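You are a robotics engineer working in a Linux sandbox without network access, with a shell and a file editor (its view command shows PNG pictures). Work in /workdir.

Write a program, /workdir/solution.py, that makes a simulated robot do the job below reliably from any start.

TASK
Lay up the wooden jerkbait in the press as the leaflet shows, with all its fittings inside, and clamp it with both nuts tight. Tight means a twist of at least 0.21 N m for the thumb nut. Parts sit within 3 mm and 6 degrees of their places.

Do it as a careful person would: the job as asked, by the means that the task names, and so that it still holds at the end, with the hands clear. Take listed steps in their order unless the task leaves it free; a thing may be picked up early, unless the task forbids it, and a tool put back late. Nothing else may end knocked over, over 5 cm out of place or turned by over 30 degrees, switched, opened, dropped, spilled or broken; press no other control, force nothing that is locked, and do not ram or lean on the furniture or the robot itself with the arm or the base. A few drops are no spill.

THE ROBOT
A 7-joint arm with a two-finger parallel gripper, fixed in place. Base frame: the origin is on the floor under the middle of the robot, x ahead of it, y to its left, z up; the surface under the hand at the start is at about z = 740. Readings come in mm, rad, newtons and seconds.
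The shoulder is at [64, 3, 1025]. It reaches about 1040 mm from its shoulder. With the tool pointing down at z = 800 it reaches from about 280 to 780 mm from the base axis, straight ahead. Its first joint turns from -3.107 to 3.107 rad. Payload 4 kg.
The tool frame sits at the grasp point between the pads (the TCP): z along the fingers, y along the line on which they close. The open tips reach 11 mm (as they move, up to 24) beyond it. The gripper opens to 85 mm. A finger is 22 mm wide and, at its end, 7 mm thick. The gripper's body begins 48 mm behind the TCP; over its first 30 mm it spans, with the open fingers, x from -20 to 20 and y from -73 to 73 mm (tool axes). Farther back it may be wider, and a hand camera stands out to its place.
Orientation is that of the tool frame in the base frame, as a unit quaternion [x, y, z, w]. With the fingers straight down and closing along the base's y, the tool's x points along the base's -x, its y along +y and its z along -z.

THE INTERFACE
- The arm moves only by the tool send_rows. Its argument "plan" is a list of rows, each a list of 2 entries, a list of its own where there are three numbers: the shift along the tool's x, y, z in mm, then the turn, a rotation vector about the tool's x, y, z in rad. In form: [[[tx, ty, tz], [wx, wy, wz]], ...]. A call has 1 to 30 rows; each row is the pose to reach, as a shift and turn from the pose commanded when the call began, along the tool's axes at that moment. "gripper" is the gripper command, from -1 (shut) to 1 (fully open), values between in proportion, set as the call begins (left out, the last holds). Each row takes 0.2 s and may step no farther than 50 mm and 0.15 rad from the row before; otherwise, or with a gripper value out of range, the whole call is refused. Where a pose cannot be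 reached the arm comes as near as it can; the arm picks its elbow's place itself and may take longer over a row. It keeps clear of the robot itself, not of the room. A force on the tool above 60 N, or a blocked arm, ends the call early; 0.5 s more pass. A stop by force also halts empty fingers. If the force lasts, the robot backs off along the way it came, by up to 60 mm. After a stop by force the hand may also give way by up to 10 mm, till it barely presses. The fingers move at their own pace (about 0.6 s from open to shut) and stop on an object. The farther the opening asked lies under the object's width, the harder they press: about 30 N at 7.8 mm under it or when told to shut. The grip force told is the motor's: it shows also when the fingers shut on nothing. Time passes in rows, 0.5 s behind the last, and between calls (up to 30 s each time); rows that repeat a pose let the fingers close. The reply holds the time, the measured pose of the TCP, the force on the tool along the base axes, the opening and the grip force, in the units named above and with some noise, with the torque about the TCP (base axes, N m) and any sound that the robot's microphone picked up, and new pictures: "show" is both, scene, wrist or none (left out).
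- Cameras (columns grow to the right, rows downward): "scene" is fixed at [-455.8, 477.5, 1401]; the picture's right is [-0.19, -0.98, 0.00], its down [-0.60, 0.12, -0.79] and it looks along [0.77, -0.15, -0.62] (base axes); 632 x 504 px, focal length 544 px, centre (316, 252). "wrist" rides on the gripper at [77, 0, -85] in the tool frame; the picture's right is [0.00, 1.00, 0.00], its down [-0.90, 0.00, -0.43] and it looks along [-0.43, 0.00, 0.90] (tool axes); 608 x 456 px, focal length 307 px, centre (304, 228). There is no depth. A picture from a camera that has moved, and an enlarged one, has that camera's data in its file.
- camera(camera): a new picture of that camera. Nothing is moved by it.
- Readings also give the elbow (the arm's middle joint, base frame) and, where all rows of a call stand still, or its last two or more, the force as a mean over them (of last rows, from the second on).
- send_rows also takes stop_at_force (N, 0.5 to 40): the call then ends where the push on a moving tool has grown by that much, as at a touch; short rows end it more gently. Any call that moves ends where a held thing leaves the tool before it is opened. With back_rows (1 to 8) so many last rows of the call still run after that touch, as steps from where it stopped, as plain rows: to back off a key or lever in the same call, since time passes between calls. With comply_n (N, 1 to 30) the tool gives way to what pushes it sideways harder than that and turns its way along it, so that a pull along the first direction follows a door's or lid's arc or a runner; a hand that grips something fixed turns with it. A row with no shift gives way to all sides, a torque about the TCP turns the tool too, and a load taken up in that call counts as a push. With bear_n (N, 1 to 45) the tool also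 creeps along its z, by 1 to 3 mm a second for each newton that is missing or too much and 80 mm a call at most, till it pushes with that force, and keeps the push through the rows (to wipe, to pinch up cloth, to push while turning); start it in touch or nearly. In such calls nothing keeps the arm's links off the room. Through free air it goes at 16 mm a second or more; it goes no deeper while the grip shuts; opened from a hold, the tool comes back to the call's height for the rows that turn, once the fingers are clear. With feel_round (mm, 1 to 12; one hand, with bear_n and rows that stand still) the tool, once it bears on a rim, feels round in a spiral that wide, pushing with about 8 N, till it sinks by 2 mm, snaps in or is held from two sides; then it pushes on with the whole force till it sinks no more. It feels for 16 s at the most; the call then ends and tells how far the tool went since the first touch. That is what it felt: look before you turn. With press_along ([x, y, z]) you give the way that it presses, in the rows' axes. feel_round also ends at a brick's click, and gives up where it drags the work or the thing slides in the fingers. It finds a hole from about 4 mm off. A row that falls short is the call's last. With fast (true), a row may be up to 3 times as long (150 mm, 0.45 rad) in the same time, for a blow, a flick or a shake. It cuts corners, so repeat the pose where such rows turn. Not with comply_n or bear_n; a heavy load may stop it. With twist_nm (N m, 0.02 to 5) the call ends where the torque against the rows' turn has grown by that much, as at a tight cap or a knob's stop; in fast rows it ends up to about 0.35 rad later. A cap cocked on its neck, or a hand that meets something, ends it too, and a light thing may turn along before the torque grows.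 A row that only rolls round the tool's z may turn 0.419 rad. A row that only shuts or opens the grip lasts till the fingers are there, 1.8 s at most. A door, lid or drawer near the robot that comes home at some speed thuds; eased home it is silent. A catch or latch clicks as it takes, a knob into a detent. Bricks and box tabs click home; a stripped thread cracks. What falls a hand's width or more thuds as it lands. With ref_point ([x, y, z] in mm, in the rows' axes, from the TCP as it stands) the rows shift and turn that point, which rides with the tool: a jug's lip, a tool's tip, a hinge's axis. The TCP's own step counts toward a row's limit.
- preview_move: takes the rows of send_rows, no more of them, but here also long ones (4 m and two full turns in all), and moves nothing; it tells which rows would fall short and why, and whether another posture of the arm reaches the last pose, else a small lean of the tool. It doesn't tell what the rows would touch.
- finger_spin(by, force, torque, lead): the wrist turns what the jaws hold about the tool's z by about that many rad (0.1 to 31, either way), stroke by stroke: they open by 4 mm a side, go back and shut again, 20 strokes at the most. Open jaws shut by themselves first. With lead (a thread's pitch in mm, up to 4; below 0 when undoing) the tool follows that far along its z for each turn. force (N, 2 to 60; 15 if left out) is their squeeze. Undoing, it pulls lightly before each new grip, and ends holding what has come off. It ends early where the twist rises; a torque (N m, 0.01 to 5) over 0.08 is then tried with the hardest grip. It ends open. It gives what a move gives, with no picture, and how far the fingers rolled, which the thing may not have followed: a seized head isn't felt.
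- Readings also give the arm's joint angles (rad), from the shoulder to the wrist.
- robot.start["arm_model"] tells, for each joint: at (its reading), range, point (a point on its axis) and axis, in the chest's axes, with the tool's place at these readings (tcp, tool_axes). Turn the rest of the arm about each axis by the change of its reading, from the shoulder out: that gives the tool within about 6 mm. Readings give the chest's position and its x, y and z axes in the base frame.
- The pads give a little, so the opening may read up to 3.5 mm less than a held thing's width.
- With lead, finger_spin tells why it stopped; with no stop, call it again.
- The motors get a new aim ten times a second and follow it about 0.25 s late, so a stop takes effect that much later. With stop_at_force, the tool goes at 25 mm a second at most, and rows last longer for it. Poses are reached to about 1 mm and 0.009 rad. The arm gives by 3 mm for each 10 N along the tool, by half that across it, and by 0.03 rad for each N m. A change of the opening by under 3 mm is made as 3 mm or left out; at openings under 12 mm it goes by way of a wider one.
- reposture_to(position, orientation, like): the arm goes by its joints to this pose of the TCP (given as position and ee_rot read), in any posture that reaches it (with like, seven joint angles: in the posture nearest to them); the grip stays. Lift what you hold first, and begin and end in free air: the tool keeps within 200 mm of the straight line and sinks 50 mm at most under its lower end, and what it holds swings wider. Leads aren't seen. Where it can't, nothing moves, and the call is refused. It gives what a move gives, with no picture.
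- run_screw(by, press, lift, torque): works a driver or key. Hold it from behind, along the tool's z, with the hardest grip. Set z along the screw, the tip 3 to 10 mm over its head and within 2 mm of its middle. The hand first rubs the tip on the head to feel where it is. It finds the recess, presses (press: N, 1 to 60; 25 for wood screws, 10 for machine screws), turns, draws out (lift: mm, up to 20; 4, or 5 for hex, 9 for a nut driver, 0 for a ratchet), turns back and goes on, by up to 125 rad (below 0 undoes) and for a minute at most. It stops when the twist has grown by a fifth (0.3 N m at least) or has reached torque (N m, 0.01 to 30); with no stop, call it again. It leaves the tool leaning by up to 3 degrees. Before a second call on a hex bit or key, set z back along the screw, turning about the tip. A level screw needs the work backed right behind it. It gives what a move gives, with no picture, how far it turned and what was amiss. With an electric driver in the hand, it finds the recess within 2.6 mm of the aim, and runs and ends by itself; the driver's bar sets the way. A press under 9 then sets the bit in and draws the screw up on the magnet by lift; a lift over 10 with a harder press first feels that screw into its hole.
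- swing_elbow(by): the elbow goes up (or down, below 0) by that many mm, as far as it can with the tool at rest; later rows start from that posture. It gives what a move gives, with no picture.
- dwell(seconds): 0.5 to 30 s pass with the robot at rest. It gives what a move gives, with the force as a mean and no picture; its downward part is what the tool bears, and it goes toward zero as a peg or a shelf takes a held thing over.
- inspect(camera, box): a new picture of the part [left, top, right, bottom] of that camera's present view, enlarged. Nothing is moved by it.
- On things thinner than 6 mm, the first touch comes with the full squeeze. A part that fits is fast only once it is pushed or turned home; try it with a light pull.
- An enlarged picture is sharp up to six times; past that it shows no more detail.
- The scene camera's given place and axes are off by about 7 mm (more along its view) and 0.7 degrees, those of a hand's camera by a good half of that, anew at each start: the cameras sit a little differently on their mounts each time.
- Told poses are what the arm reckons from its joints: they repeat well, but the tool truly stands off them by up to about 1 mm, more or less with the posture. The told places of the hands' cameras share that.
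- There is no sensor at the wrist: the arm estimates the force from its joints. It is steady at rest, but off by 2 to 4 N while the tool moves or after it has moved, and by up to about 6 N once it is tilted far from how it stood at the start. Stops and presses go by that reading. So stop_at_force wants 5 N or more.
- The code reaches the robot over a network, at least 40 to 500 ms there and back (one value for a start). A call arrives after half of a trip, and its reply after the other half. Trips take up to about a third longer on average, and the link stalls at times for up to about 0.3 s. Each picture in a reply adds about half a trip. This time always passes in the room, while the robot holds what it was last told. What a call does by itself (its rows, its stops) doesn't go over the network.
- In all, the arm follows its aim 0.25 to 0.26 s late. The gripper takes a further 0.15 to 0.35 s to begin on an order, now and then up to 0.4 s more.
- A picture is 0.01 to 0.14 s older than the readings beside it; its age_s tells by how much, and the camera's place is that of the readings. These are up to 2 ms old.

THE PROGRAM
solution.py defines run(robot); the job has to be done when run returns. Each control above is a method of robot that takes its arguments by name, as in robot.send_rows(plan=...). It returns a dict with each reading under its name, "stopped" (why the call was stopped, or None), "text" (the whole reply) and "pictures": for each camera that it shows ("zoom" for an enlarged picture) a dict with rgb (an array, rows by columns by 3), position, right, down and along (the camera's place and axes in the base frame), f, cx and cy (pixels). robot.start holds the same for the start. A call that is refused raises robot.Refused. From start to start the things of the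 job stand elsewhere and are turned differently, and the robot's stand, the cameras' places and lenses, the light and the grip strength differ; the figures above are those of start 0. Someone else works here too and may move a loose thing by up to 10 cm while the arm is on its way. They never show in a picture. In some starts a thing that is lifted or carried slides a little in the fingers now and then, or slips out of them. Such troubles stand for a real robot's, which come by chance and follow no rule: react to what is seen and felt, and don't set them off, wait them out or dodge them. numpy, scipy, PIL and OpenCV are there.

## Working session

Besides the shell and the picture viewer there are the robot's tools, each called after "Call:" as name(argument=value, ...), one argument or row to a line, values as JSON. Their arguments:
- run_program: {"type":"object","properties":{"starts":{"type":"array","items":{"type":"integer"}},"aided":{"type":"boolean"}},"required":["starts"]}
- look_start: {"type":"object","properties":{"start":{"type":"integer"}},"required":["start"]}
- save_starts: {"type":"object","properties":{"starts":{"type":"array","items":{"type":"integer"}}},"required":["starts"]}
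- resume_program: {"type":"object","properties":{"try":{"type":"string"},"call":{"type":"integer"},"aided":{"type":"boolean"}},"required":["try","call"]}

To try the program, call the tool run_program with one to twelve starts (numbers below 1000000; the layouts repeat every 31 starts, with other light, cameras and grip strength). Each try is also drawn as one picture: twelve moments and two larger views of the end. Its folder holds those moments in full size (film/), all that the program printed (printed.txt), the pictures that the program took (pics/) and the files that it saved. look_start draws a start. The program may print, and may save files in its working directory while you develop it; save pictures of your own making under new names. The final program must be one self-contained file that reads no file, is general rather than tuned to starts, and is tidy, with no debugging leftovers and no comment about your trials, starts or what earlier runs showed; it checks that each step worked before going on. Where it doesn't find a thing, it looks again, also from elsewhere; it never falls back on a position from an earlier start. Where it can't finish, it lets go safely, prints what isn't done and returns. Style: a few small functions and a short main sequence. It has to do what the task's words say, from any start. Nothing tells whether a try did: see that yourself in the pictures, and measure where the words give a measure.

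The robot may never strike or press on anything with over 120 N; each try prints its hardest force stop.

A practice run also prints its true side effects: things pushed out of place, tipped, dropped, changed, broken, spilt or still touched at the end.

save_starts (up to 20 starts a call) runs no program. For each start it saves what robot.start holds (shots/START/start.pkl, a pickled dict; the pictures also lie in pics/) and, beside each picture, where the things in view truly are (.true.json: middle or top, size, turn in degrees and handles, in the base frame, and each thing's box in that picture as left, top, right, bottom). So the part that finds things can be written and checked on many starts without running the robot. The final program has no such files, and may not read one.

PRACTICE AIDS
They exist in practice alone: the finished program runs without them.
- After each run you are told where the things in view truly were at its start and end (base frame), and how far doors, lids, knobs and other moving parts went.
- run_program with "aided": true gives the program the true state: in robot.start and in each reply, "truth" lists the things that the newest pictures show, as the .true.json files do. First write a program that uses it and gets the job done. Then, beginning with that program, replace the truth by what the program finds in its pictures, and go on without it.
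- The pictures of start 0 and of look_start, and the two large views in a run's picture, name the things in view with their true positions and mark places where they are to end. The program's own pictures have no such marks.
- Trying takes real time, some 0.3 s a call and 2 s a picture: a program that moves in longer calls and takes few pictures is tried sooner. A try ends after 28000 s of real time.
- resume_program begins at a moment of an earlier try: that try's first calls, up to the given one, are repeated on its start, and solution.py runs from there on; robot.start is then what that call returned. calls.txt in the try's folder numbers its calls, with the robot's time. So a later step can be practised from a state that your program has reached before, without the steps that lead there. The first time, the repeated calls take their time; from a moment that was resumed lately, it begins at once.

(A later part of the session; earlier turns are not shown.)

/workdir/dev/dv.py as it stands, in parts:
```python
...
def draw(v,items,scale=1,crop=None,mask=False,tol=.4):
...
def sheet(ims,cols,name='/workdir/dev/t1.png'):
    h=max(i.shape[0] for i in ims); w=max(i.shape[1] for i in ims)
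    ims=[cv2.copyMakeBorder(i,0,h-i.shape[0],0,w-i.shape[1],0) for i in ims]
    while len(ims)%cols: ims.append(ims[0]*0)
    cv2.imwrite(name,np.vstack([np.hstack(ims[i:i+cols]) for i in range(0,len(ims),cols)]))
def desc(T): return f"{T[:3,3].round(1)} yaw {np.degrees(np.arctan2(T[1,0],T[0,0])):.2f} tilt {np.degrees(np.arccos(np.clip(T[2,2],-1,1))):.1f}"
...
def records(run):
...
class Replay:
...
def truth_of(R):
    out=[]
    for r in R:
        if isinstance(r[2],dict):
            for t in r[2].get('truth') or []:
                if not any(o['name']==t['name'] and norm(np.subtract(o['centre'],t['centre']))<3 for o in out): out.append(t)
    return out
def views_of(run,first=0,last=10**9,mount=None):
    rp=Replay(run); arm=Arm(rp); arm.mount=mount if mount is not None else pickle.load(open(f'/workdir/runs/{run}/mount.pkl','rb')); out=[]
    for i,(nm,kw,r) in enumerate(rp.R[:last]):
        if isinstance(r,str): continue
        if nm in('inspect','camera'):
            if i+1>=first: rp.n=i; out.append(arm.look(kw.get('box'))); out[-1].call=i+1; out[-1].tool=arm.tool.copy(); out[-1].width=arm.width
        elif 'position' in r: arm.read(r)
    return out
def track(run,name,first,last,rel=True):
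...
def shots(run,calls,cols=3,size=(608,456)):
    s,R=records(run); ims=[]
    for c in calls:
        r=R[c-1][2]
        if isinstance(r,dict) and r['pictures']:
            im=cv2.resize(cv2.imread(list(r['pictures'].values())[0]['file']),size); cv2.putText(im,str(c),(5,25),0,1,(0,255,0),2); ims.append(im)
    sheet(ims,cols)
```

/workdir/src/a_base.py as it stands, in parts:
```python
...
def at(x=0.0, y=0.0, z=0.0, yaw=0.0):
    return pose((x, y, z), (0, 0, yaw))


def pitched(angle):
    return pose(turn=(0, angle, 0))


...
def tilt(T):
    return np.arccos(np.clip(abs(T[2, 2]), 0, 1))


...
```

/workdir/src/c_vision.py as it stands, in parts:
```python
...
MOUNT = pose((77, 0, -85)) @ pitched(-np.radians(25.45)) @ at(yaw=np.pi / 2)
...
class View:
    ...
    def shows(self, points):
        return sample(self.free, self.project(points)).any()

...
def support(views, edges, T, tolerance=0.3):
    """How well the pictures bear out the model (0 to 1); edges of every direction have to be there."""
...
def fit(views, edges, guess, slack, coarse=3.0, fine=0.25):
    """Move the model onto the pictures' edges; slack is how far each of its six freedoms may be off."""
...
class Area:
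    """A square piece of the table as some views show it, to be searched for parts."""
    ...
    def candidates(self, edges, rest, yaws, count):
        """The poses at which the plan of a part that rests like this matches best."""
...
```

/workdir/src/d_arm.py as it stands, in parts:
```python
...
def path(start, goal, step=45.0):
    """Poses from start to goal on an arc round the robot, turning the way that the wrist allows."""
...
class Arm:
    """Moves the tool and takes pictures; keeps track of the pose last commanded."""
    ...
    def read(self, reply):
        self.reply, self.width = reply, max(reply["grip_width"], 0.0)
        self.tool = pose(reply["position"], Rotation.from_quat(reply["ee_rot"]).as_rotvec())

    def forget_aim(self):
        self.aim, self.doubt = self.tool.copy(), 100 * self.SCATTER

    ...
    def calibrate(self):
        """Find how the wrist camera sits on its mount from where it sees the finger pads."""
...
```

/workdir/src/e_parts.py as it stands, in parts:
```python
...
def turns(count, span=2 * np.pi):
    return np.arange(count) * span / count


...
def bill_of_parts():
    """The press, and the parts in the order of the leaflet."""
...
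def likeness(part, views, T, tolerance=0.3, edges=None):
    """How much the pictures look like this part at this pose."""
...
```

```bash
cd /workdir && ls && ls dev && cat dev/dv.py dev/replay.py dev/recorder.py dev/ed.py dev/summ.sh dev/build.sh && ls runs* tries* 2>/dev/null | head -50
```

```text
__pycache__
dev
pics
runs
shots
solution.py
src
src_old1
start0
M.pkl
__pycache__
build.sh
cal1.py
cal2.py
cal3.py
dv.py
ed.py
geo1.py
geo2.py
geo3.py
geo4.py
joint.npy
lay2.py
lay3.py
lay4.py
layout.txt
leaf0.png
leaf1.png
leaf2.png
lib0.py
m_scene0.png
m_scene1.png
m_sweep.py
m_wrist0.png
m_wrist1.png
meas.py
mock.py
mont.py
recorder.py
replay.py
summ.sh
t1.png
t2.png
t_a.py
t_big.py
t_cal.py
t_cal2.py
t_plan.py
t_show.py
t_small.py
tile.py
truth0.py
x5.npy
x_nut.py
import sys,glob,pickle,time,json,os
sys.path.insert(0,'/workdir/dev')
import numpy as np
np.set_printoptions(suppress=True,precision=2,linewidth=200)
def source(): return ''.join(open(f).read() for f in sorted(glob.glob('/workdir/src/[a-y]_*.py')))
exec(compile(source(),'lure','exec'),globals())
def load(p): return pickle.load(open(p+'.pkl','rb'))
def axes(pic):
    T=np.eye(4); T[:3,:3]=Rotation.from_matrix(np.c_[pic['right'],pic['down'],pic['along']]).as_matrix(); return T
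def oldview(d,mount,width=None):
    tool=axes(d['pic'])@inv(MOUNT); tool[:3,3]=d['pos']; v=View(d['pic'],tool@mount)
    if width is not None:
        for b in hand_boxes(width)[:5]:
            for s in (1,-1): v.hide(apply(tool,corners(b)*(1,s,1)))
    return v
def draw(v,items,scale=1,crop=None,mask=False,tol=.4):
    im=(255*(v.rgb/255.)**.75).astype(np.uint8)[...,::-1].copy()
    if mask: im[v.free==0]//=2; im[v.free==0,0]+=60
    o=0
    if crop is not None:
        c=v.project(crop[0]); w=crop[1]*v.f/norm(v.camera[:3,3]-crop[0]); scale=400/w; o=c-w/2*(1+1j)
        im=cv2.warpAffine(im,np.array([[scale,0,-o.real*scale],[0,scale,-o.imag*scale]]),(400,400),flags=cv2.INTER_CUBIC)
    elif scale!=1: im=cv2.warpAffine(im,np.array([[scale,0,0],[0,scale,0.]]),(int(im.shape[1]*scale),int(im.shape[0]*scale)),flags=cv2.INTER_CUBIC)
    for e,T in items:
        p,uv,n,sl=v.contour(e,T)
        if len(p)<1: continue
        off,w=v.nearest_edges(uv,n,np.hypot(tol*np.median(norm(sl,axis=1)),.6))
        for q,k in zip((uv-o)*scale,w): cv2.circle(im,(int(q.real*8),int(q.imag*8)),8,(0,int(255*k),int(255*(1-k))),-1,cv2.LINE_AA,3)
    return im
def sheet(ims,cols,name='/workdir/dev/t1.png'):
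    h=max(i.shape[0] for i in ims); w=max(i.shape[1] for i in ims)
    ims=[cv2.copyMakeBorder(i,0,h-i.shape[0],0,w-i.shape[1],0) for i in ims]
    while len(ims)%cols: ims.append(ims[0]*0)
    cv2.imwrite(name,np.vstack([np.hstack(ims[i:i+cols]) for i in range(0,len(ims),cols)]))
def desc(T): return f"{T[:3,3].round(1)} yaw {np.degrees(np.arctan2(T[1,0],T[0,0])):.2f} tilt {np.degrees(np.arccos(np.clip(T[2,2],-1,1))):.1f}"
def oldcal(s):
    vs=[]
    for n in ['g1_0','g1_1','g-0.5_0']:
        d=load(f'/workdir/runs/012_start{s}/{n}'); v=View(d['pic'],MOUNT); v.edges=finger_edges(d['extra'][0]); vs.append(v)
    G=[at(*g) for g in itertools.product(np.arange(-6,7,2.),repeat=3)]
    G.sort(key=lambda T:-support(vs,None,T,1.0))
    F=[fit(vs,None,T,(5,5,5,.01,.01,.01),1.5,.05) for T in G[:4]]; S=[support(vs,None,T,.15) for T in F]
    return F,S,vs
def records(run):
    d=f'/workdir/runs/{run}'; f=open(d+'/rec.pkl','rb'); start=pickle.load(f); R=[]
    files=sorted(p for p in glob.glob(d+'/pics/*.png') if not os.path.basename(p).startswith('000_')); 
    files.sort(key=lambda p:int(os.path.basename(p).split('_')[0])); k=0
    while True:
        try: r=pickle.load(f)
        except EOFError: break
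        if isinstance(r[2],dict):
            for name in sorted(r[2]['pictures']): r[2]['pictures'][name]['file']=files[k]; k+=1
        R.append(r)
    return start,R
class Replay:
    class Refused(Exception): pass
    class End(BaseException): pass
    def __init__(s,run,stop=None): s.start,s.R=records(run); s.n=0; s.stop=stop or len(s.R)
    def __getattr__(s,name):
        def call(**kw):
            if s.n>=s.stop: raise s.End('end')
            nm,k0,r=s.R[s.n]; s.n+=1
            if nm!=name: raise s.End(f'diverged at {s.n}: {nm} vs {name}')
            if isinstance(r,str): raise s.Refused(r)
            r=dict(r); r['pictures']={k:dict(p,rgb=cv2.imread(p['file'])[...,::-1].copy()) for k,p in r['pictures'].items()}
            return r
        return call
def truth_of(R):
    out=[]
    for r in R:
        if isinstance(r[2],dict):
            for t in r[2].get('truth') or []:
                if not any(o['name']==t['name'] and norm(np.subtract(o['centre'],t['centre']))<3 for o in out): out.append(t)
    return out
def views_of(run,first=0,last=10**9,mount=None):
    rp=Replay(run); arm=Arm(rp); arm.mount=mount if mount is not None else pickle.load(open(f'/workdir/runs/{run}/mount.pkl','rb')); out=[]
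    for i,(nm,kw,r) in enumerate(rp.R[:last]):
        if isinstance(r,str): continue
        if nm in('inspect','camera'):
            if i+1>=first: rp.n=i; out.append(arm.look(kw.get('box'))); out[-1].call=i+1; out[-1].tool=arm.tool.copy(); out[-1].width=arm.width
        elif 'position' in r: arm.read(r)
    return out
def track(run,name,first,last,rel=True):
    f=open(f'/workdir/runs/{run}/rec.pkl','rb'); pickle.load(f); i=0; prev=None
    while i<last:
        try: n,k,r=pickle.load(f)
        except EOFError: break
        i+=1
        if i>=first and isinstance(r,dict) and 'position' in r:
            T=pose(r['position'],Rotation.from_quat(r['ee_rot']).as_rotvec())
            d=[(t['centre'],t['yaw'],t['tilt'],t['foot_top_z']) for t in r.get('truth') or [] if name in t['name']]
            print(i,T[:3,3],'w',r['grip_width'],'F',r['force'],(r['stopped'] or '')[:45],d if d!=prev else '"'); prev=d
def shots(run,calls,cols=3,size=(608,456)):
    s,R=records(run); ims=[]
    for c in calls:
        r=R[c-1][2]
        if isinstance(r,dict) and r['pictures']:
            im=cv2.resize(cv2.imread(list(r['pictures'].values())[0]['file']),size); cv2.putText(im,str(c),(5,25),0,1,(0,255,0),2); ims.append(im)
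    sheet(ims,cols)
from dv import *
import dv
exec(open('/workdir/src/z_main.py').read(),dv.__dict__)
def replay(name,stop=None,first=0):
    rp=Replay(name,stop); dv.log=lambda *a: rp.n>=first and print(f'[{rp.n}]',*a)
    box={}; init=dv.Bench.__init__
    def grab(self,r): box['b']=self; init(self,r)
    dv.Bench.__init__=grab
    try: dv.run(rp)
    except rp.End as e: print(e)
    dv.Bench.__init__=init
    return box['b']
if __name__=='__main__':
    replay(sys.argv[1],None,int(sys.argv[2]) if len(sys.argv)>2 else 0)


# ---- development recorder
import pickle as _pickle, traceback as _traceback, time as _time
class _Recorder:
    def __init__(self, robot):
        self._robot, self.Refused, self.start, self._f = robot, robot.Refused, robot.start, open("rec.pkl", "wb")
        self.n = 0
        _pickle.dump(robot.start, self._f)
    def __getattr__(self, name):
        def call(**kw):
            self.n += 1
            try:
                r = getattr(self._robot, name)(**kw)
            except self.Refused as e:
                _pickle.dump((name, kw, str(e)), self._f); self._f.flush(); raise
            c = dict(r); c["pictures"] = {k: {a: b for a, b in p.items() if a != "rgb"} for k, p in (r.get("pictures") or {}).items()}
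            _pickle.dump((name, kw, c), self._f); self._f.flush()
            return r
        return call
_run = run
def run(robot):
    global log
    rec = _Recorder(robot); f = open("log.txt", "w")
    def log(*a): print(f"[{rec.n}]", *a, file=f, flush=True)
    np.set_printoptions(suppress=True, precision=2, linewidth=200)
    try: _run(rec)
    except Exception: _traceback.print_exc(limit=-3); _traceback.print_exc(file=f); f.flush()
    print("calls", rec.n, "cpu", round(_time.process_time()))
def sub(path, old, new):
    path='/workdir/src/'+path; s=open(path).read(); assert s.count(old)==1,(path,old,s.count(old)); open(path,'w').write(s.replace(old,new))
def between(path, a, b, new):
    path='/workdir/src/'+path; s=open(path).read(); i=s.index(a); j=s.index(b,i); open(path,'w').write(s[:i]+new+s[j:])
#!/bin/bash
for d in /workdir/runs/$1_*; do echo "== $(basename $d): $(grep CHECK $d/log.txt | sed -E 's/.*CHECK [a-z ]+ ([0-9.]+) .*/\1/' | tr '\n' ' ')"; grep "TROUBLE\|\] find\|Error" $d/log.txt | cut -c1-130 | sed -E 's/^\[[0-9]+\] (TROUBLE I can.t get at)/\1/' | uniq; done
#!/bin/bash
# build.sh [main file] : development build with recorder
cd /workdir; cat src/[a-y]_*.py ${1:-src/z_main.py} dev/recorder.py > solution.py; python3 -m py_compile solution.py
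runs:
002_start1
004_start5
005_start5
006_start5
007_start5
008_start14
008_start19
008_start2
008_start5
009_start5
010_start5
011_start5
012_start0
012_start19
012_start27
012_start28
012_start30
012_start9
013_start1
013_start16
013_start18
013_start27
013_start28
013_start29
013_start5
013_start9
014_start14
014_start2
015_start14
015_start2
016_start2
017_start35
017_start36
017_start40
017_start44
017_start49
017_start50
017_start51
017_start58
```

```bash
cd /workdir && cat runs/017_start36/log.txt | cut -c1-220 | head -60; ls runs/017_start36; cd dev; python3 -c "
from dv import *
track('017_start36','harness',70,115)
"
```

```text
[11] calibration 0.8345904612704306 [ 0.61 -0.92 -3.52] [-0.01 -0.44  0.74]
[36] found grooved half 0.84 [194.26 453.26 766.13] 0.02
[36] found clamp bar 0.77 [713.59  35.47 755.35] 0.01
[36] found press 0.72 [476.77 323.37 773.27] 0.01
[36] found wire harness 0.69 [340.89 540.16 761.54] 0.01
[36] found plain half 0.68 [263.38 494.56 749.03] 0.01
[36] leaflet 0.6 [592.73 501.98 740.42]
[51] found medium weight 0.62 [548.69 161.36 759.98] 0.01
[51] found head nut 0.61 [639.81 186.62 750.7 ] 0.04
[51] found rattle 0.61 [690.43 135.44 760.5 ] 0.02
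[51] found small weight 0.6 [647.26 137.22 760.65] 0.01
[51] found large weight 0.58 [730.73 137.93 760.64] 0.02
[51] found tail nut 0.57 [692.25  76.98 750.1 ] 0.05
[51] found head dowel 0.56 [664.52 225.02 754.99] 1.54
[51] found tail dowel 0.54 [588.71 179.36 753.81] 1.56
[51] pick grooved half [  1.3  479.75 776.7    0.81   0.01   0.01] grasp [-10.    -0.    10.56] 0.0 [ 0.51  0.09  0.34  1.97 -0.07  0.67  0.07]
[56]   confirm grooved half 0.78 shift [-0.16  0.34  1.14] at [194.09 453.61 767.28] tilt 0.0
[59]   confirm grooved half 0.8 shift [-0.09 -0.02 -0.06] at [194.   453.59 767.22] tilt 0.0
[61]   feel None short 0.42 [-1.5, -0.9, 0.9]
[62]   width 53.5 28.9
[64] place grooved half [  0.67 536.73 790.31   0.31  -0.    -0.01]
[68]   host press 0.56 shift [ 0.66 -0.08  1.32] at [477.43 323.29 774.59] tilt 0.03
[69]   in hand 0.84 0.84 moved [-0.2  -0.19  0.31] [-2.58  0.92 -1.12]
[72]   in hand 0.84 0.84 moved [ 0.01 -0.   -0.02] [-2.14  0.54  0.2 ]
[72]   host press 0.52 shift [ 0.11 -0.04  0.04] at [477.54 323.25 774.62] tilt 0.036
[74]   feel None short -0.15 [-0.3, -1.3, -0.6]
[80]   host press 0.5 shift [-0.74  0.31 -1.33] at [476.8  323.56 773.29] tilt 0.001
[80]   confirm grooved half 0.88 shift [ 0.75  0.19 -0.1 ] at [477.55 323.75 773.2 ] tilt 0.001
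[80] CHECK grooved half 1.19 [-0.58  0.52 -0.1 ]
[80] pick wire harness [  1.09 607.95 781.88   1.02   0.01   0.01] grasp [ 2.   -0.   20.35] 0.0 [ 1.02  0.46  0.26  1.96 -0.17  0.45  0.01]
[85]   confirm wire harness 0.61 shift [-0.71 -0.29  1.11] at [340.19 539.87 762.64] tilt 0.001
[88]   confirm wire harness 0.61 shift [ 0.   0.  -0.1] at [340.19 539.87 762.54] tilt 0.0
[90]   feel None short -0.18 [0.5, -0.3, 2.1]
[91]   width 2.1 22.9
[93] place wire harness [  0.66 526.44 795.36   0.32   0.     0.  ]
[97]   host grooved half 0.82 shift [-0.1   0.13 -0.29] at [477.45 323.88 772.91] tilt 0.001
[98]   in hand 0.62 0.62 moved [-0.19 -0.17  0.12] [ 20.76 -26.04   0.97]
[101]   in hand 0.56 0.56 moved [ 0.22 -0.15  0.17] [ -3.48 -22.82  -5.26]
[101]   host grooved half 0.8 shift [-0.08  0.04  0.  ] at [477.37 323.92 772.91] tilt 0.001
[103]   feel None short 0.49 [-1.0, -0.7, 2.4]
[109]   host grooved half 0.84 shift [-1.28  0.84 -0.24] at [476.09 324.77 772.67] tilt 0.001
[109]   confirm wire harness 0.59 shift [-0.47 -0.05 -4.49] at [477.48 323.81 773.29] tilt 0.079
[109] CHECK wire harness 5.83 [0.01 1.7  2.62]
[109] TROUBLE the wire harness does not sit in its place
[110] TROUBLE I can't get at the wire harness
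[111] TROUBLE I can't get at the wire harness
[112] TROUBLE I can't get at the wire harness
[113] TROUBLE I can't get at the wire harness
[114] TROUBLE I can't get at the wire harness
[115] TROUBLE I can't get at the wire harness
[116] TROUBLE I can't get at the wire harness
calls.txt
film
film.png
log.txt
pics
printed.txt
rec.pkl
solution.py
70 [484.1 330.8 816.8] w 53.5 F [-0.2, 0.0, -0.8]  [([325.0, 531.0, 762.0], -59.0, 0, [761.0, 763.0])]
71 [483.7 330.4 799.7] w 53.5 F [-0.3, -0.6, 0.3]  "
73 [484.2 330.6 794.6] w 53.5 F [-0.9, -0.7, -0.4]  "
74 [483.2 331.6 785.3] w 53.5 F [-0.3, -1.3, -0.6]  "
75 [483.3 331.6 785.3] w 59.1 F [-0.3, -1.4, 0.1]  "
76 [485.3 329.4 861. ] w 59.1 F [-0.9, -1.0, 0.2]  "
77 [480.3 243.  875.3] w 59.1 F [-1.1, -1.0, -0.6]  "
79 [401.3 346.3 875.7] w 59.1 F [-0.2, 0.1, 1.1]  "
81 [401.1 346.5 875.8] w 85.0 F [-0.2, 0.1, 1.5]  "
82 [293.9 492.9 857.2] w 85.0 F [-0.3, 0.3, 0.3]  "
84 [406.8 558.9 856.5] w 85.0 F [0.2, 0.0, 0.4]  "
86 [341.3 538.  858.2] w 85.0 F [-0.3, -1.1, 0.4]  "
87 [341.3 537.9 795.7] w 14.3 F [-0.6, 0.0, 0.4]  "
89 [341.3 538.  795.9] w 14.3 F [-0.6, 0.0, 0.4]  "
90 [341.5 538.3 782.7] w 14.3 F [0.5, -0.3, 2.1]  "
91 [341.6 538.4 782.9] w 2.1 F [0.5, -0.4, 2.1]  "
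92 [341.4 538.1 797.8] w 2.1 F [0.5, -0.8, -0.1]  [([325.0, 531.0, 777.0], -59.0, 0, [776.0, 778.0])]
93 [341.5 538.2 857.6] w 2.1 F [-0.2, 1.0, 0.3]  [([325.0, 531.0, 837.0], -59.0, 0, [836.0, 838.0])]
94 [414.  345.5 870.9] w 2.1 F [-0.3, -0.3, 0.6]  [([400.0, 357.0, 851.0], -124.0, 0, [849.0, 852.0])]
96 [522.4 273.3 869.8] w 2.1 F [-0.5, 0.1, 0.6]  [([508.0, 285.0, 849.0], -124.0, 0, [848.0, 850.0])]
99 [475.7 322.3 820.3] w 2.1 F [0.0, -1.3, -0.3]  [([463.0, 334.0, 800.0], -124.0, 2, [795.0, 804.0])]
100 [476.  322.8 802.8] w 2.1 F [-2.2, -0.9, 0.8]  [([463.0, 334.0, 782.0], -124.0, 2, [778.0, 786.0])]
102 [476.4 321.3 798.2] w 2.1 F [-1.0, -0.7, 2.2]  [([463.0, 333.0, 778.0], -124.0, 3, [771.0, 784.0])]
103 [476.3 321.3 798.1] w 2.1 F [-1.0, -0.7, 2.4]  "
104 [476.4 321.6 797.3] w 12.9 F [-0.8, 0.0, 2.0]  [([463.0, 334.0, 771.0], -126.0, 6, [768.0, 775.0])]
105 [472.7 318.8 872.9] w 12.9 F [-0.4, 0.3, 0.4]  "
106 [480.5 243.8 871.3] w 12.9 F [-0.7, -0.5, -1.3]  "
108 [400.6 347.1 871.7] w 12.9 F [0.6, 0.0, 0.1]  "
110 [400.7 347.  871.7] w 17.8 F [0.5, 0.1, 0.1]  "
111 [400.7 347.  871.7] w 22.8 F [0.5, 0.0, 0.2]  "
112 [400.7 347.  871.7] w 28.0 F [0.6, 0.1, 0.2]  "
113 [400.7 347.  871.7] w 32.9 F [0.5, 0.1, 0.3]  "
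114 [400.7 347.  871.7] w 38.1 F [0.5, 0.1, 0.3]  "
115 [400.7 347.  871.7] w 42.7 F [0.5, 0.1, 0.2]  "
```

View /workdir/start0/pics/000_scene.png

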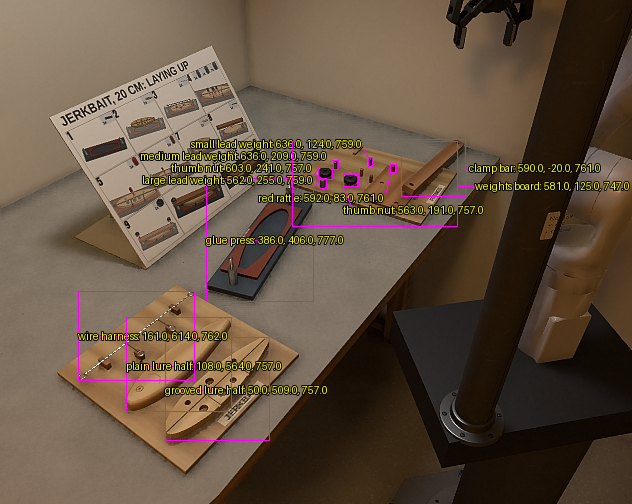

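```bash
cd /workdir && for s in 35 40 51 44; do echo == $s; grep -A14 "pick wire harness" runs/017_start$s/log.txt | cut -c1-200 | grep -v "confirm\|host"; done; cd dev; python3 -c "
from dv import *
track('017_start35','harness',88,106)
"
```

```text
== 35
[80] pick wire harness [  1.36 816.63 779.61   1.07  -0.19  -0.35] grasp [50.   -7.92 18.74] 0.4 [ 1.26  0.68  0.01  1.51  0.05  0.65 -0.17]
[90]   feel None short 0.26 [-0.4, 0.6, -1.2]
[91]   width 2.3 19.5
[93] place wire harness [  1.13 605.75 794.72   0.04  -0.    -0.  ]
[98]   in hand 0.46 0.61 moved [ 0.16  0.09 -0.02] [-339.22    3.06    5.42]
[101]   in hand 0.71 0.71 moved [ 0.03 -0.1   0.2 ] [ 7.5  -3.59 -1.82]
[103]   feel None short 0.31 [0.9, -0.2, 1.0]
[109] CHECK wire harness 0.99 [ 0.16 -0.93 -0.13]
[109] pick medium weight [  0.45 642.96 783.93   0.86  -0.    -0.01] grasp [-0.    0.   24.05] 0.0 [ 1.25  0.69 -0.01  1.5   0.07  0.65 -0.17]
== 40
[80] pick wire harness [  1.35 805.7  779.95  -1.87  -0.1   -0.29] grasp [ 2.   -6.01 19.44] 0.3 [ 0.78  0.57 -0.02  1.73 -0.06  0.55  0.19]
[90]   feel None short -0.35 [-1.1, 1.3, -1.4]
[91]   width 2.4 27.0
[93] place wire harness [  0.94 595.4  793.91  -0.57   0.    -0.  ]
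[98]   in hand 0.57 0.57 moved [0.72 0.03 0.03] [333.1    3.23   0.87]
[101]   in hand 0.65 0.65 moved [ 0.13  0.15 -0.16] [37.23 31.6  -2.7 ]
[103]   feel None short -0.27 [-0.2, -0.6, -0.5]
[109] CHECK wire harness 1.43 [ 0.61  0.6  -0.61]
[109] pick medium weight [  0.4  630.13 785.36  -1.18   0.01   0.03] grasp [ 0.    0.   24.05] 0.0 [ 0.81  0.57  0.02  1.73 -0.1   0.54  0.22]
== 51
[111] pick wire harness [  1.37 840.34 779.34   1.16  -0.21  -0.46] grasp [50.   -9.75 17.85] 0.5 [ 0.68 -0.   -0.33  2.06 -0.    0.66  0.01]
[121]   feel None short -0.02 [0.8, 0.3, -2.3]
[122]   width 2.9 28.2
[124] place wire harness [  1.1  634.67 794.19  -1.96  -0.    -0.  ]
[130]   in hand 0.39 0.56 moved [0.14 0.01 3.07] [-366.22   -3.68    1.78]
[133]   in hand 0.63 0.63 moved [ 0.01  0.11 -0.84] [-39.66  14.93   2.82]
[135]   feel None short -0.34 [-0.4, -0.2, -1.2]
[141] CHECK wire harness 0.96 [-0.01 -0.85  0.06]
[141] pick medium weight [  0.46 700.6  783.1   -0.46  -0.01  -0.01] grasp [ 0.    0.   24.05] 0.0 [ 0.5   0.72 -0.64  1.64  0.63  0.67 -0.38]
== 44
[80] pick wire harness [  1.26 613.47 781.79   1.51   0.    -0.01] grasp [ 2.   -0.   20.35] 0.0 [ 0.45  0.35 -0.02  2.15 -0.16  0.36  0.35]
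[90]   feel None short -0.39 [-0.1, -0.9, -0.9]
[91]   width 1.9 26.3
[93] place wire harness [  0.67 463.32 794.27   0.1   -0.    -0.  ]
[98]   in hand 0.54 0.54 moved [-0.07  0.05  0.14] [  3.98 -22.33   0.36]
[101]   in hand 0.55 0.55 moved [ 0.15 -0.36  0.24] [ 21.43 -43.52  -3.54]
[103]   feel None short 0.03 [0.3, -0.8, -0.1]
[109] CHECK wire harness 0.98 [-0.07  0.64 -0.03]
[109] pick medium weight [  0.25 554.22 783.47  -0.77   0.    -0.01] grasp [ 0.    0.   24.05] 0.0 [ 0.42  0.36 -0.06  2.15 -0.11  0.35  0.29]
89 [227.4 790.2 805.5] w 14.0 F [-1.4, -0.5, 0.2]  [([190.0, 824.0, 762.0], -41.0, 0, [761.0, 763.0])]
90 [234.3 798.  780.1] w 14.0 F [-0.4, 0.6, -1.2]  "
91 [234.3 798.  780.5] w 2.3 F [-0.1, 0.6, -0.8]  "
92 [233.9 798.3 794.8] w 2.1 F [0.4, -0.8, -0.3]  [([190.0, 825.0, 771.0], -41.0, 19, [763.0, 780.0])]
93 [215.3 776.5 854.9] w 2.1 F [-1.8, -0.3, -1.2]  [([172.0, 803.0, 831.0], -41.0, 19, [823.0, 840.0])]
94 [255.3 557.6 869.4] w 2.1 F [0.4, -0.4, 0.3]  [([259.0, 611.0, 851.0], -113.0, 3, [848.0, 854.0])]
96 [374.7 507.1 870.3] w 2.1 F [0.0, -1.2, -0.9]  [([378.0, 560.0, 851.0], -113.0, 3, [849.0, 854.0])]
99 [327.2 543.9 818.6] w 2.1 F [-1.4, -2.6, -1.3]  [([326.0, 600.0, 806.0], -113.0, 22, [796.0, 816.0])]
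100 [327.4 544.1 800.8] w 2.1 F [0.0, -0.9, 0.8]  [([326.0, 600.0, 788.0], -113.0, 22, [778.0, 798.0])]
102 [327.2 544.5 796.4] w 2.1 F [0.1, -1.4, 2.1]  [([326.0, 600.0, 784.0], -113.0, 22, [774.0, 793.0])]
103 [327.  544.3 797.5] w 2.1 F [0.9, -0.2, 1.0]  [([326.0, 600.0, 785.0], -113.0, 21, [776.0, 794.0])]
104 [326.6 544.5 798.5] w 12.7 F [-1.0, -0.6, 1.6]  [([324.0, 600.0, 770.0], -113.0, 0, [769.0, 771.0])]
105 [349.8 534.6 871.7] w 12.7 F [-1.7, -1.3, -1.3]  "
106 [378.5 523.2 870.6] w 12.7 F [-1.9, 0.3, -0.5]  "
```

```bash
cd /workdir && grep -n "found\|find\|TROUBLE" runs/017_start50/log.txt | cut -c1-160 | head -40; cd dev; python3 -c "
from dv import *
s,R=records('017_start50')
for t in truth_of([(0,0,s)]+R[:55]): print(t['name'],t['centre'],t['yaw'],t['tilt'],t['foot_top_z'])
shots('017_start50',[38,39,40,41,43,44,45,46,48,49,50,51],4,(456,342))
"
```

```text
2:[36] found grooved half 0.87 [ 81.4  477.86 765.87] 0.01
3:[36] found clamp bar 0.81 [679.17  22.22 754.57] 0.01
4:[36] found plain half 0.68 [140.35 531.96 749.5 ] 0.01
5:[36] found wire harness 0.68 [206.28 592.63 761.06] 0.01
6:[36] found press 0.66 [380.74 323.71 772.23] 0.0
8:[51] found head dowel 0.7 [738.39 115.29 758.48] 0.0
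9:[51] found rattle 0.66 [569.52 185.33 758.33] 0.01
10:[51] found head nut 0.65 [600.3  225.18 749.5 ] 0.03
11:[51] found medium weight 0.63 [638.08 196.97 759.06] 0.01
12:[51] found small weight 0.62 [613.93 123.   760.35] 0.01
13:[51] found large weight 0.62 [491.08 132.31 758.24] 0.01
14:[51] found tail nut 0.59 [683.5  154.91 748.64] 0.05
113:[254] find tail dowel [601.86 100.33 759.15]
114:[269] found tail dowel 0.47 [468.72 265.49 761.42] 0.1
115:[269] TROUBLE I can't get at the tail dowel
116:[270] TROUBLE I can't get at the tail dowel
117:[271] TROUBLE I can't get at the tail dowel
118:[272] TROUBLE I can't get at the tail dowel
119:[273] TROUBLE I can't get at the tail dowel
120:[274] TROUBLE I can't get at the tail dowel
121:[275] TROUBLE I can't get at the tail dowel
122:[276] TROUBLE I can't get at the tail dowel
glue press [381.0, 325.0, 777.0] 146.0 0 [740.0, 813.0]
grooved lure half [81.0, 479.0, 757.0] -47.0 0 [749.0, 766.0]
wire harness [193.0, 582.0, 762.0] -47.0 0 [761.0, 763.0]
large lead weight [492.0, 133.0, 759.0] 57.0 0 [749.0, 769.0]
medium lead weight [639.0, 197.0, 759.0] 175.0 0 [749.0, 769.0]
small lead weight [615.0, 124.0, 759.0] -62.0 0 [749.0, 769.0]
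red rattle [570.0, 186.0, 759.0] -105.0 0 [749.0, 769.0]
beech dowel [739.0, 116.0, 759.0] -39.0 0 [749.0, 769.0]
beech dowel [572.0, -17.0, 758.0] -82.0 49 [747.0, 769.0]
plain lure half [139.0, 533.0, 757.0] -47.0 0 [749.0, 766.0]
clamp bar [680.0, 23.0, 763.0] 40.0 0 [755.0, 771.0]
thumb nut [601.0, 226.0, 757.0] -6.0 0 [749.0, 766.0]
thumb nut [683.0, 155.0, 757.0] 41.0 0 [749.0, 766.0]
weights board [622.0, 92.0, 747.0] -50.0 0 [740.0, 755.0]
jerkbait leaflet [658.0, 490.0, 873.0] -43.0 0 [740.0, 1005.0]
jerkbait board [143.0, 536.0, 750.0] -47.0 0 [740.0, 761.0]
```

View /workdir/dev/t1.png

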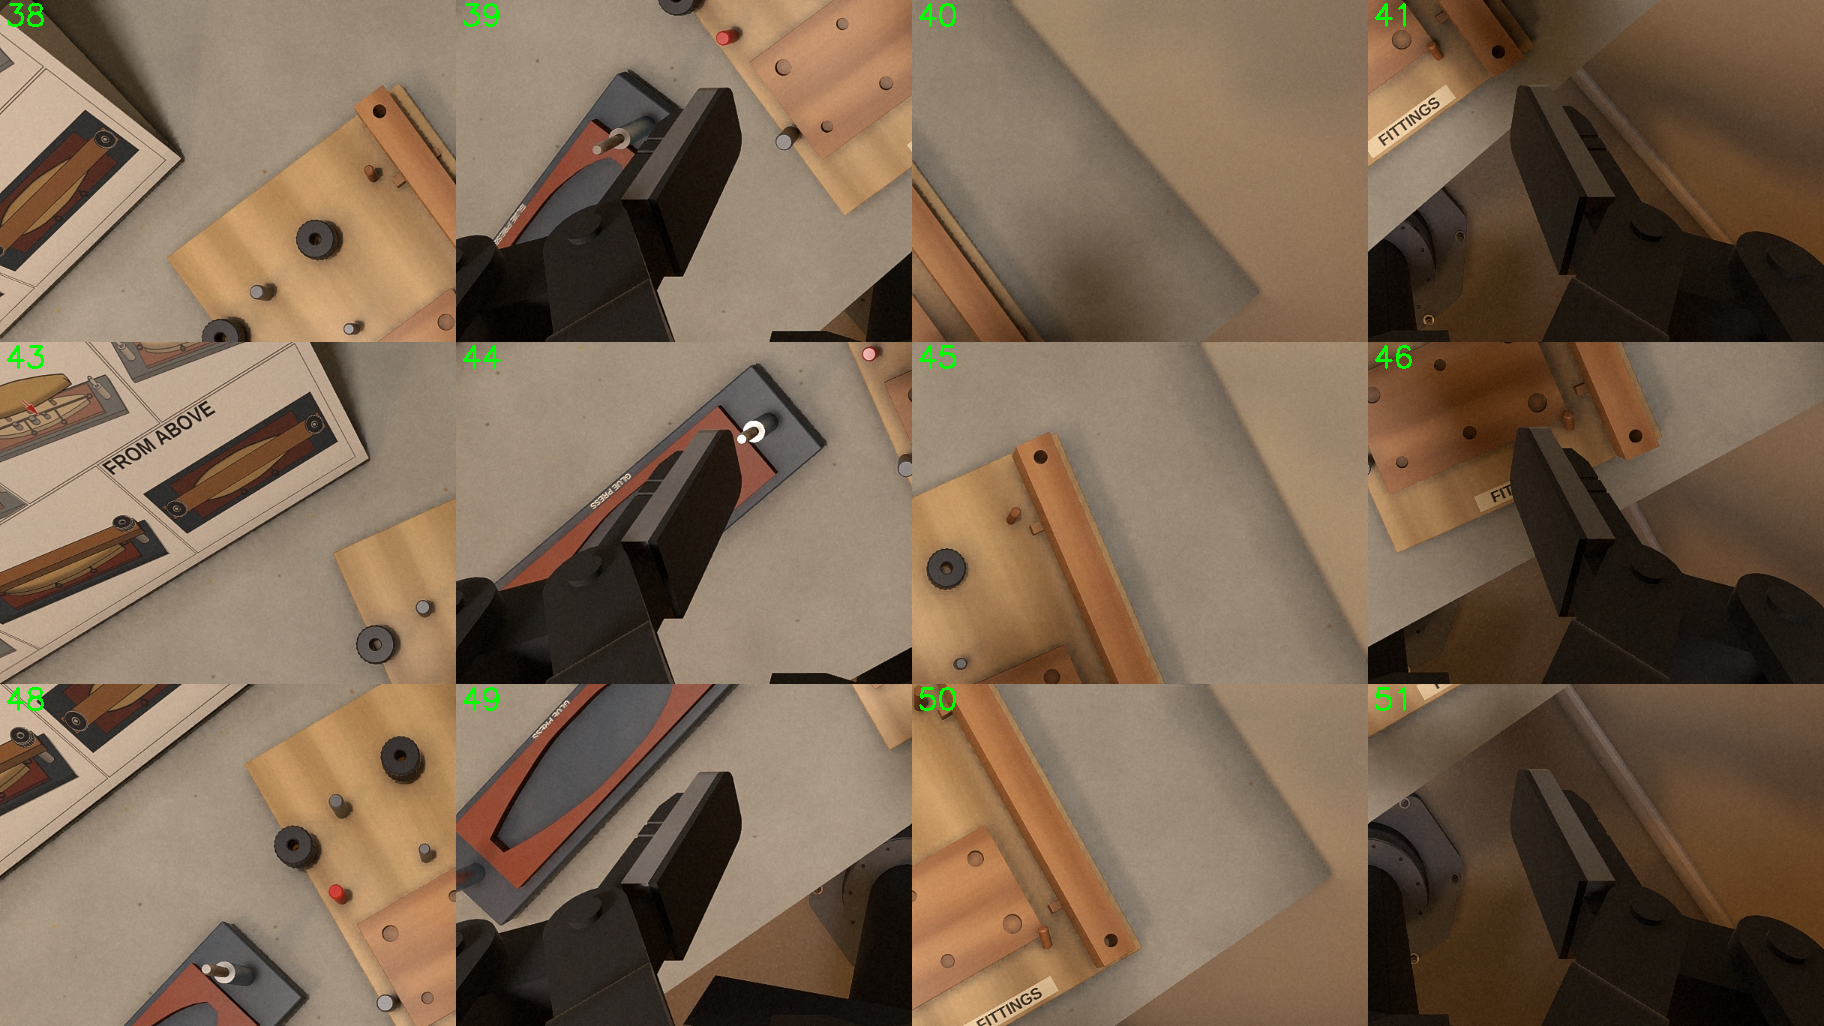

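```bash
cd /workdir/dev && cat > mounts.py <<'E'
from dv import *
import dv
dv.log=lambda *a:None
for d in sorted(glob.glob('/workdir/runs/%s_*'%sys.argv[1])):
    run=os.path.basename(d)
    if os.path.exists(d+'/mount.pkl'): continue
    rp=Replay(run); arm=Arm(rp)
    k=[i for i,r in enumerate(rp.R) if r[0]=='inspect'][0]-1
    for r in rp.R[:k]:
        if isinstance(r[2],dict) and 'position' in r[2]: arm.read(r[2])
    arm.forget_aim(); rp.n=k; arm.calibrate(); pickle.dump(arm.mount,open(d+'/mount.pkl','wb')); print(run,(inv(MOUNT)@arm.mount)[:3,3])
E
python3 mounts.py 017; cat > t_lean.py <<'E'
from dv import *
import dv
dv.log=lambda *a:None
V=views_of('017_start50',20,51)
press,parts=bill_of_parts(); p=parts[7]
c=np.array([572,-17,758.])
vs=[v for v in V if v.shows(c[None])]
print([v.call for v in vs])
best=[]
for yaw in turns(16):
    T=at(*c,yaw)@pitched(0.86); T=fit(vs,p.edges,T,p.slack,2); best.append((likeness(p,vs,T,.25),support(vs,p.edges,T,.25),T))
best.sort(key=lambda e:-e[0])
for s,s2,T in best[:4]: print(round(s,2),round(s2,2),desc(T),T[:3,2])
T=best[0][2]
sheet([draw(v,[(p.edges,T)],crop=(c,50)) for v in vs]+[draw(v,[],crop=(c,50)) for v in vs],len(vs))
A=Area(V,np.array([601.86,100.33,759]),280,1.0)
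for rest,yaws in p.rests:
    C=A.candidates(p.edges,rest,yaws,200); print(round(tilt(rest),2),rest[2,3],[(i,round(likeness(p,vs,T,1.),2)) for i,T in enumerate(C) if norm(T[:2,3]-c[:2])<6])
E
python3 t_lean.py
```

```text
017_start35 [-0.24  3.78  1.45]
017_start36 [ 0.87 -0.92  3.43]
017_start40 [-1.46  0.68 -2.3 ]
017_start44 [-0.64  1.22  0.54]
017_start49 [-0.55 -0.67 -6.63]
017_start50 [ 4.86 -1.18 -3.16]
017_start51 [-2.12 -4.34  8.47]
017_start58 [-3.18 -2.19  6.31]
[31, 36, 41, 46, 50]
0.56 0.56 [571.6 -17.7 757.1] yaw 66.80 tilt 49.2 [0.56 0.51 0.65]
0.56 0.56 [571.6 -17.7 757.1] yaw 44.95 tilt 49.2 [0.56 0.51 0.65]
0.55 0.55 [571.6 -17.7 757. ] yaw 23.30 tilt 49.1 [0.56 0.5  0.65]
0.33 0.33 [572.5 -18.7 755.7] yaw -0.08 tilt 54.5 [0.71 0.39 0.58]
0.0 750.0 [(14, np.float64(0.44)), (61, np.float64(0.35))]
0.0 759.0 []
0.0 765.0 []
0.0 776.0 []
1.57 744.0 [(38, np.float64(0.35))]
1.57 753.0 [(8, np.float64(0.4))]
1.57 762.0 [(62, np.float64(0.36))]
1.57 776.0 []
0.9 749.0 [(6, np.float64(0.4))]
0.9 758.0 [(23, np.float64(0.44))]
```

View /workdir/dev/t1.png

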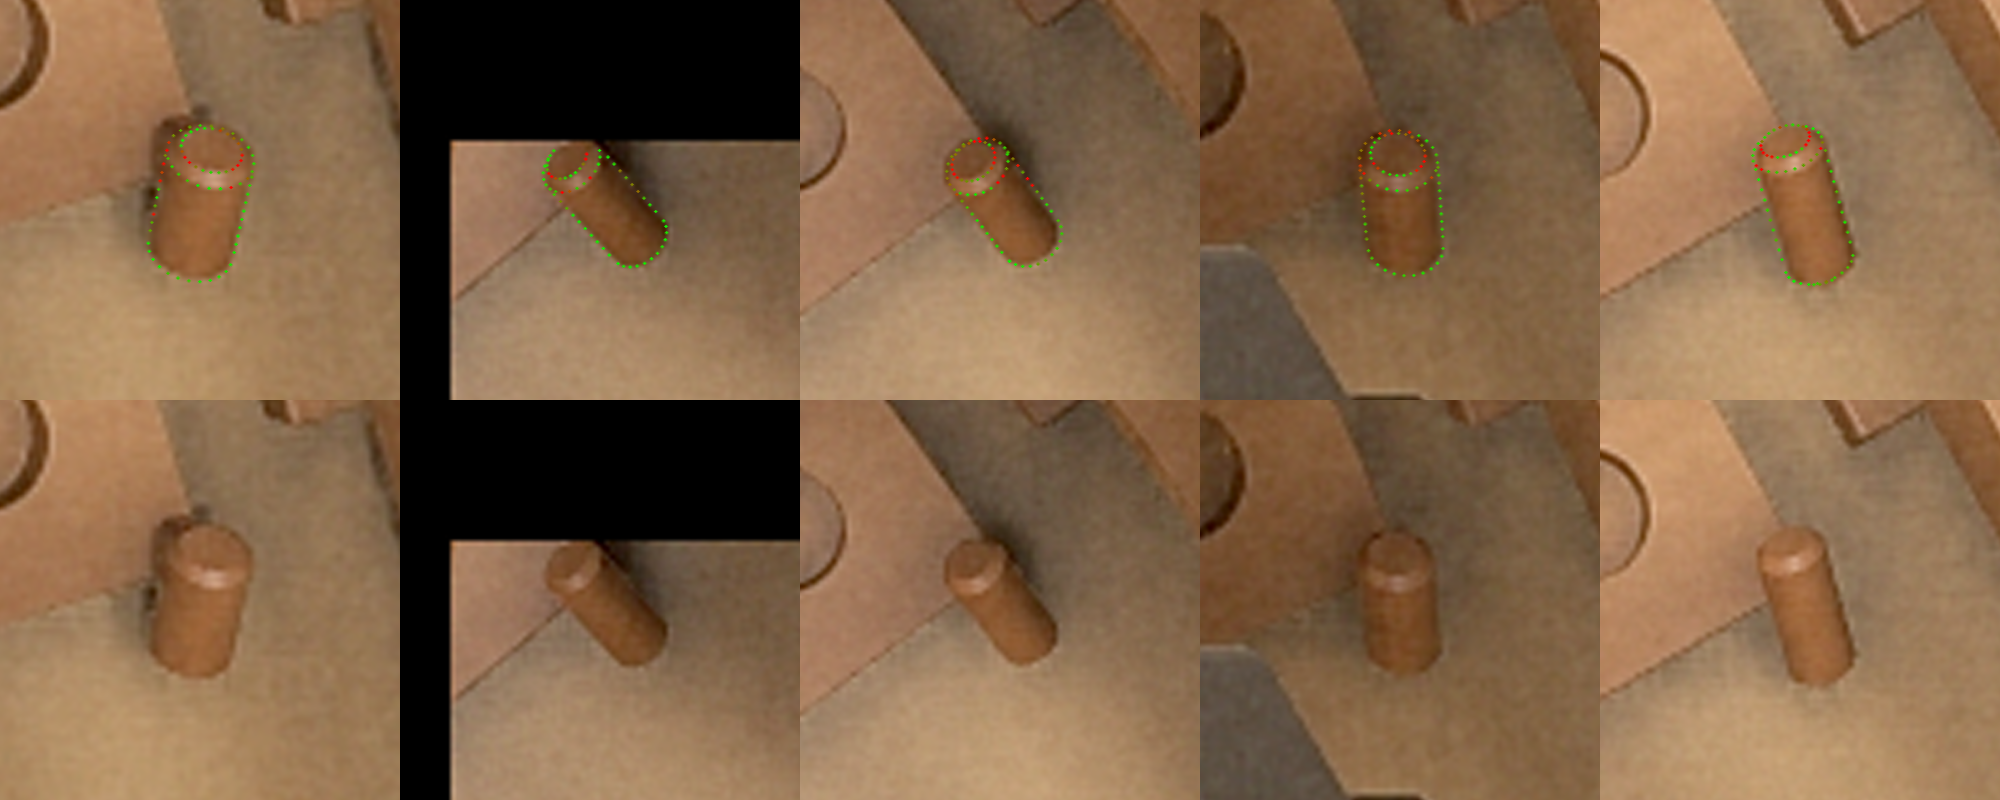

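```bash
cd /workdir && echo 51; grep -n -B6 -A6 "TROUBLE" runs/017_start51/log.txt | cut -c1-190 | head -40; echo 44;  grep -n -B5 -A5 "TROUBLE" runs/017_start44/log.txt | cut -c1-190; echo 49; grep -n -B12 -A3 "TROUBLE" runs/017_start49/log.txt | cut -c1-190
```

```text
51
42-[141]   host grooved half 0.81 shift [-0.22 -1.23 -0.66] at [377.34 528.45 771.55] tilt 0.0
43-[141]   confirm wire harness 0.58 shift [0.65 0.55 0.06] at [377.98 529.   769.61] tilt 0.0
44-[141] CHECK wire harness 0.96 [-0.01 -0.85  0.06]
45-[141] pick medium weight [  0.46 700.6  783.1   -0.46  -0.01  -0.01] grasp [ 0.    0.   24.05] 0.0 [ 0.5   0.72 -0.64  1.64  0.63  0.67 -0.38]
46-[146]   confirm medium weight 0.74 shift [0.09 0.72 0.31] at [687.64 312.54 759.36] tilt 0.0
47-[149]   confirm medium weight 0.54 shift [-0.   -0.    0.03] at [687.64 312.54 759.39] tilt 0.0
48:[149] TROUBLE the medium weight is not where I expected it
49-[151] find medium weight [687.64 312.54 759.36]
50-[166] found medium weight 0.62 [677.31 378.61 757.72] 0.02
51-[166] pick medium weight [  0.55 723.77 781.77   0.24  -0.    -0.02] grasp [-0.    0.   24.05] 0.0 [-0.02  0.39 -0.66  1.69  0.44  0.67 -0.37]
52-[171]   confirm medium weight 0.8 shift [ 0.07 -0.18  1.39] at [677.39 378.43 759.11] tilt 0.0
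53-[174]   confirm medium weight 0.72 shift [-0.06  0.06 -0.16] at [677.33 378.49 758.95] tilt 0.0
54-[176]   feel None short -0.42 [-0.3, -0.8, -1.0]
44
154-[341]   confirm clamp bar 0.86 shift [ 0.25 -0.26  0.46] at [423.76 290.01 789.2 ] tilt 0.0
155-[341] CHECK clamp bar 0.9 [-0.    0.36  0.46]
156-[341] pick head nut [  0.16 588.29 776.84   0.13  -0.02  -0.02] grasp [ 0.    0.   27.76] 0.0 [ 0.45  0.31 -0.02  2.12 -0.13  0.42  0.31]
157-[346]   confirm head nut 0.66 shift [-0.28  0.55  0.52] at [641.2   94.06 749.61] tilt 0.0
158-[349]   confirm head nut 0.48 shift [ 0.   -0.01  0.01] at [641.2   94.05 749.63] tilt 0.0
159:[349] TROUBLE the head nut is not where I expected it
160-[351] find head nut [641.2   94.06 749.61]
161-[366] found head nut 0.7 [672.21 152.19 748.59] 0.07
162-[366] pick head nut [  0.24 629.07 776.27  -0.77   0.03  -0.06] grasp [-0.   -0.   27.76] 0.0 [ 0.35  0.1   0.21  1.96 -0.05  0.66  0.06]
163-[371]   confirm head nut 0.76 shift [-0.81 -0.87  0.64] at [671.41 151.31 749.22] tilt 0.0
164-[374]   confirm head nut 0.72 shift [-0.05 -0.06  0.21] at [671.36 151.26 749.43] tilt 0.0
49
150-[333]   in hand 0.77 0.77 moved [ 0.61  0.13 -0.89] [  0.27 -35.64   0.53]
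151-[333]   host press 0.52 shift [-0.02  0.01  0.07] at [415.72 364.35 771.07] tilt 0.001
152-[335]   feel None short 2.75 [-2.8, -0.1, 7.8]
153-[337]   in hand 0.82 0.82 moved [-0.17  0.04  0.21] [  0.54 -20.45  -0.51]
154-[337]   host press 0.52 shift [0.07 0.02 0.09] at [415.78 364.37 771.16] tilt 0.001
155-[339]   feel None short 3.25 [0.0, -0.2, 6.4]
156-[341]   in hand 0.81 0.81 moved [-0.37  0.03  0.47] [ -0.29 -19.38   0.52]
157-[341]   host press 0.52 shift [ 0.04  0.03 -0.04] at [415.82 364.41 771.12] tilt 0.001
158-[343]   feel stop short 2.97 [-1.9, 1.8, 1.2]
159-[345]   in hand 0.83 0.83 moved [-3.09  0.04  3.53] [ -0.15 -75.86   0.25]
160-[345]   host press 0.52 shift [ 0.21  0.23 -0.01] at [416.03 364.64 771.11] tilt 0.001
161-[347]   feel stop short 23.03 [-0.1, 1.5, -0.2]
162:[347] TROUBLE the clamp bar won't go in
163-[351]   feel None short 3.31 [-0.7, 1.4, 4.0]
164-[355] pick clamp bar [  0.2  721.43 770.93  -1.09  -0.65  -0.07] grasp [-31.4  -0.   25.6] 0.75 [ 0.36  0.32 -0.02  1.56  0.01  1.26 -0.  ]
165-[360]   confirm clamp bar 0.79 shift [-0.51  1.91  2.13] at [743.46 167.94 752.45] tilt 0.232
--
182-[393]   confirm head nut 0.71 shift [-0.25 -0.38 -0.66] at [613.45 314.48 748.23] tilt 0.001
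183-[396]   confirm head nut 0.57 shift [ 0.01 -0.02  0.2 ] at [613.46 314.46 748.43] tilt 0.001
184-[398]   feel None short -0.29 [0.7, 0.0, -0.2]
185-[399]   width 30.0 24.2
186-[401] place head nut [  0.75 641.25 840.64   0.08   0.     0.  ]
187-[405]   host press 0.64 shift [ 0.1   0.54 -1.31] at [414.71 364.59 770.93] tilt 0.012
188-[406]   in hand 0.55 0.55 moved [-0.21 -0.06 -0.36] [ -0.84 -19.98  -0.  ]
189-[409]   in hand 0.59 0.59 moved [ 0.02 -0.04  0.12] [-0.46  1.88 -0.01]
190-[409]   host press 0.58 shift [-0.53 -0.32  0.68] at [414.19 364.26 771.61] tilt 0.0
191-[411]   feel None short 0.56 [0.5, -1.0, -0.1]
192-[412]   stroke 1.27 False 6.6 29.7 [ 0.53  1.04 -0.61]
193-[417]   feel None short -0.22 [-0.1, 0.3, 0.3]
194:[418] TROUBLE the arm fell short
195-[424]   feel None short -0.42 [0.5, -0.6, 0.2]
196-[427]   stroke 2.52 False 7.3 30.0 [0.84 0.97 0.23]
197-[431]   stroke 2.52 False 6.8 29.7 [0.83 0.97 0.22]
```

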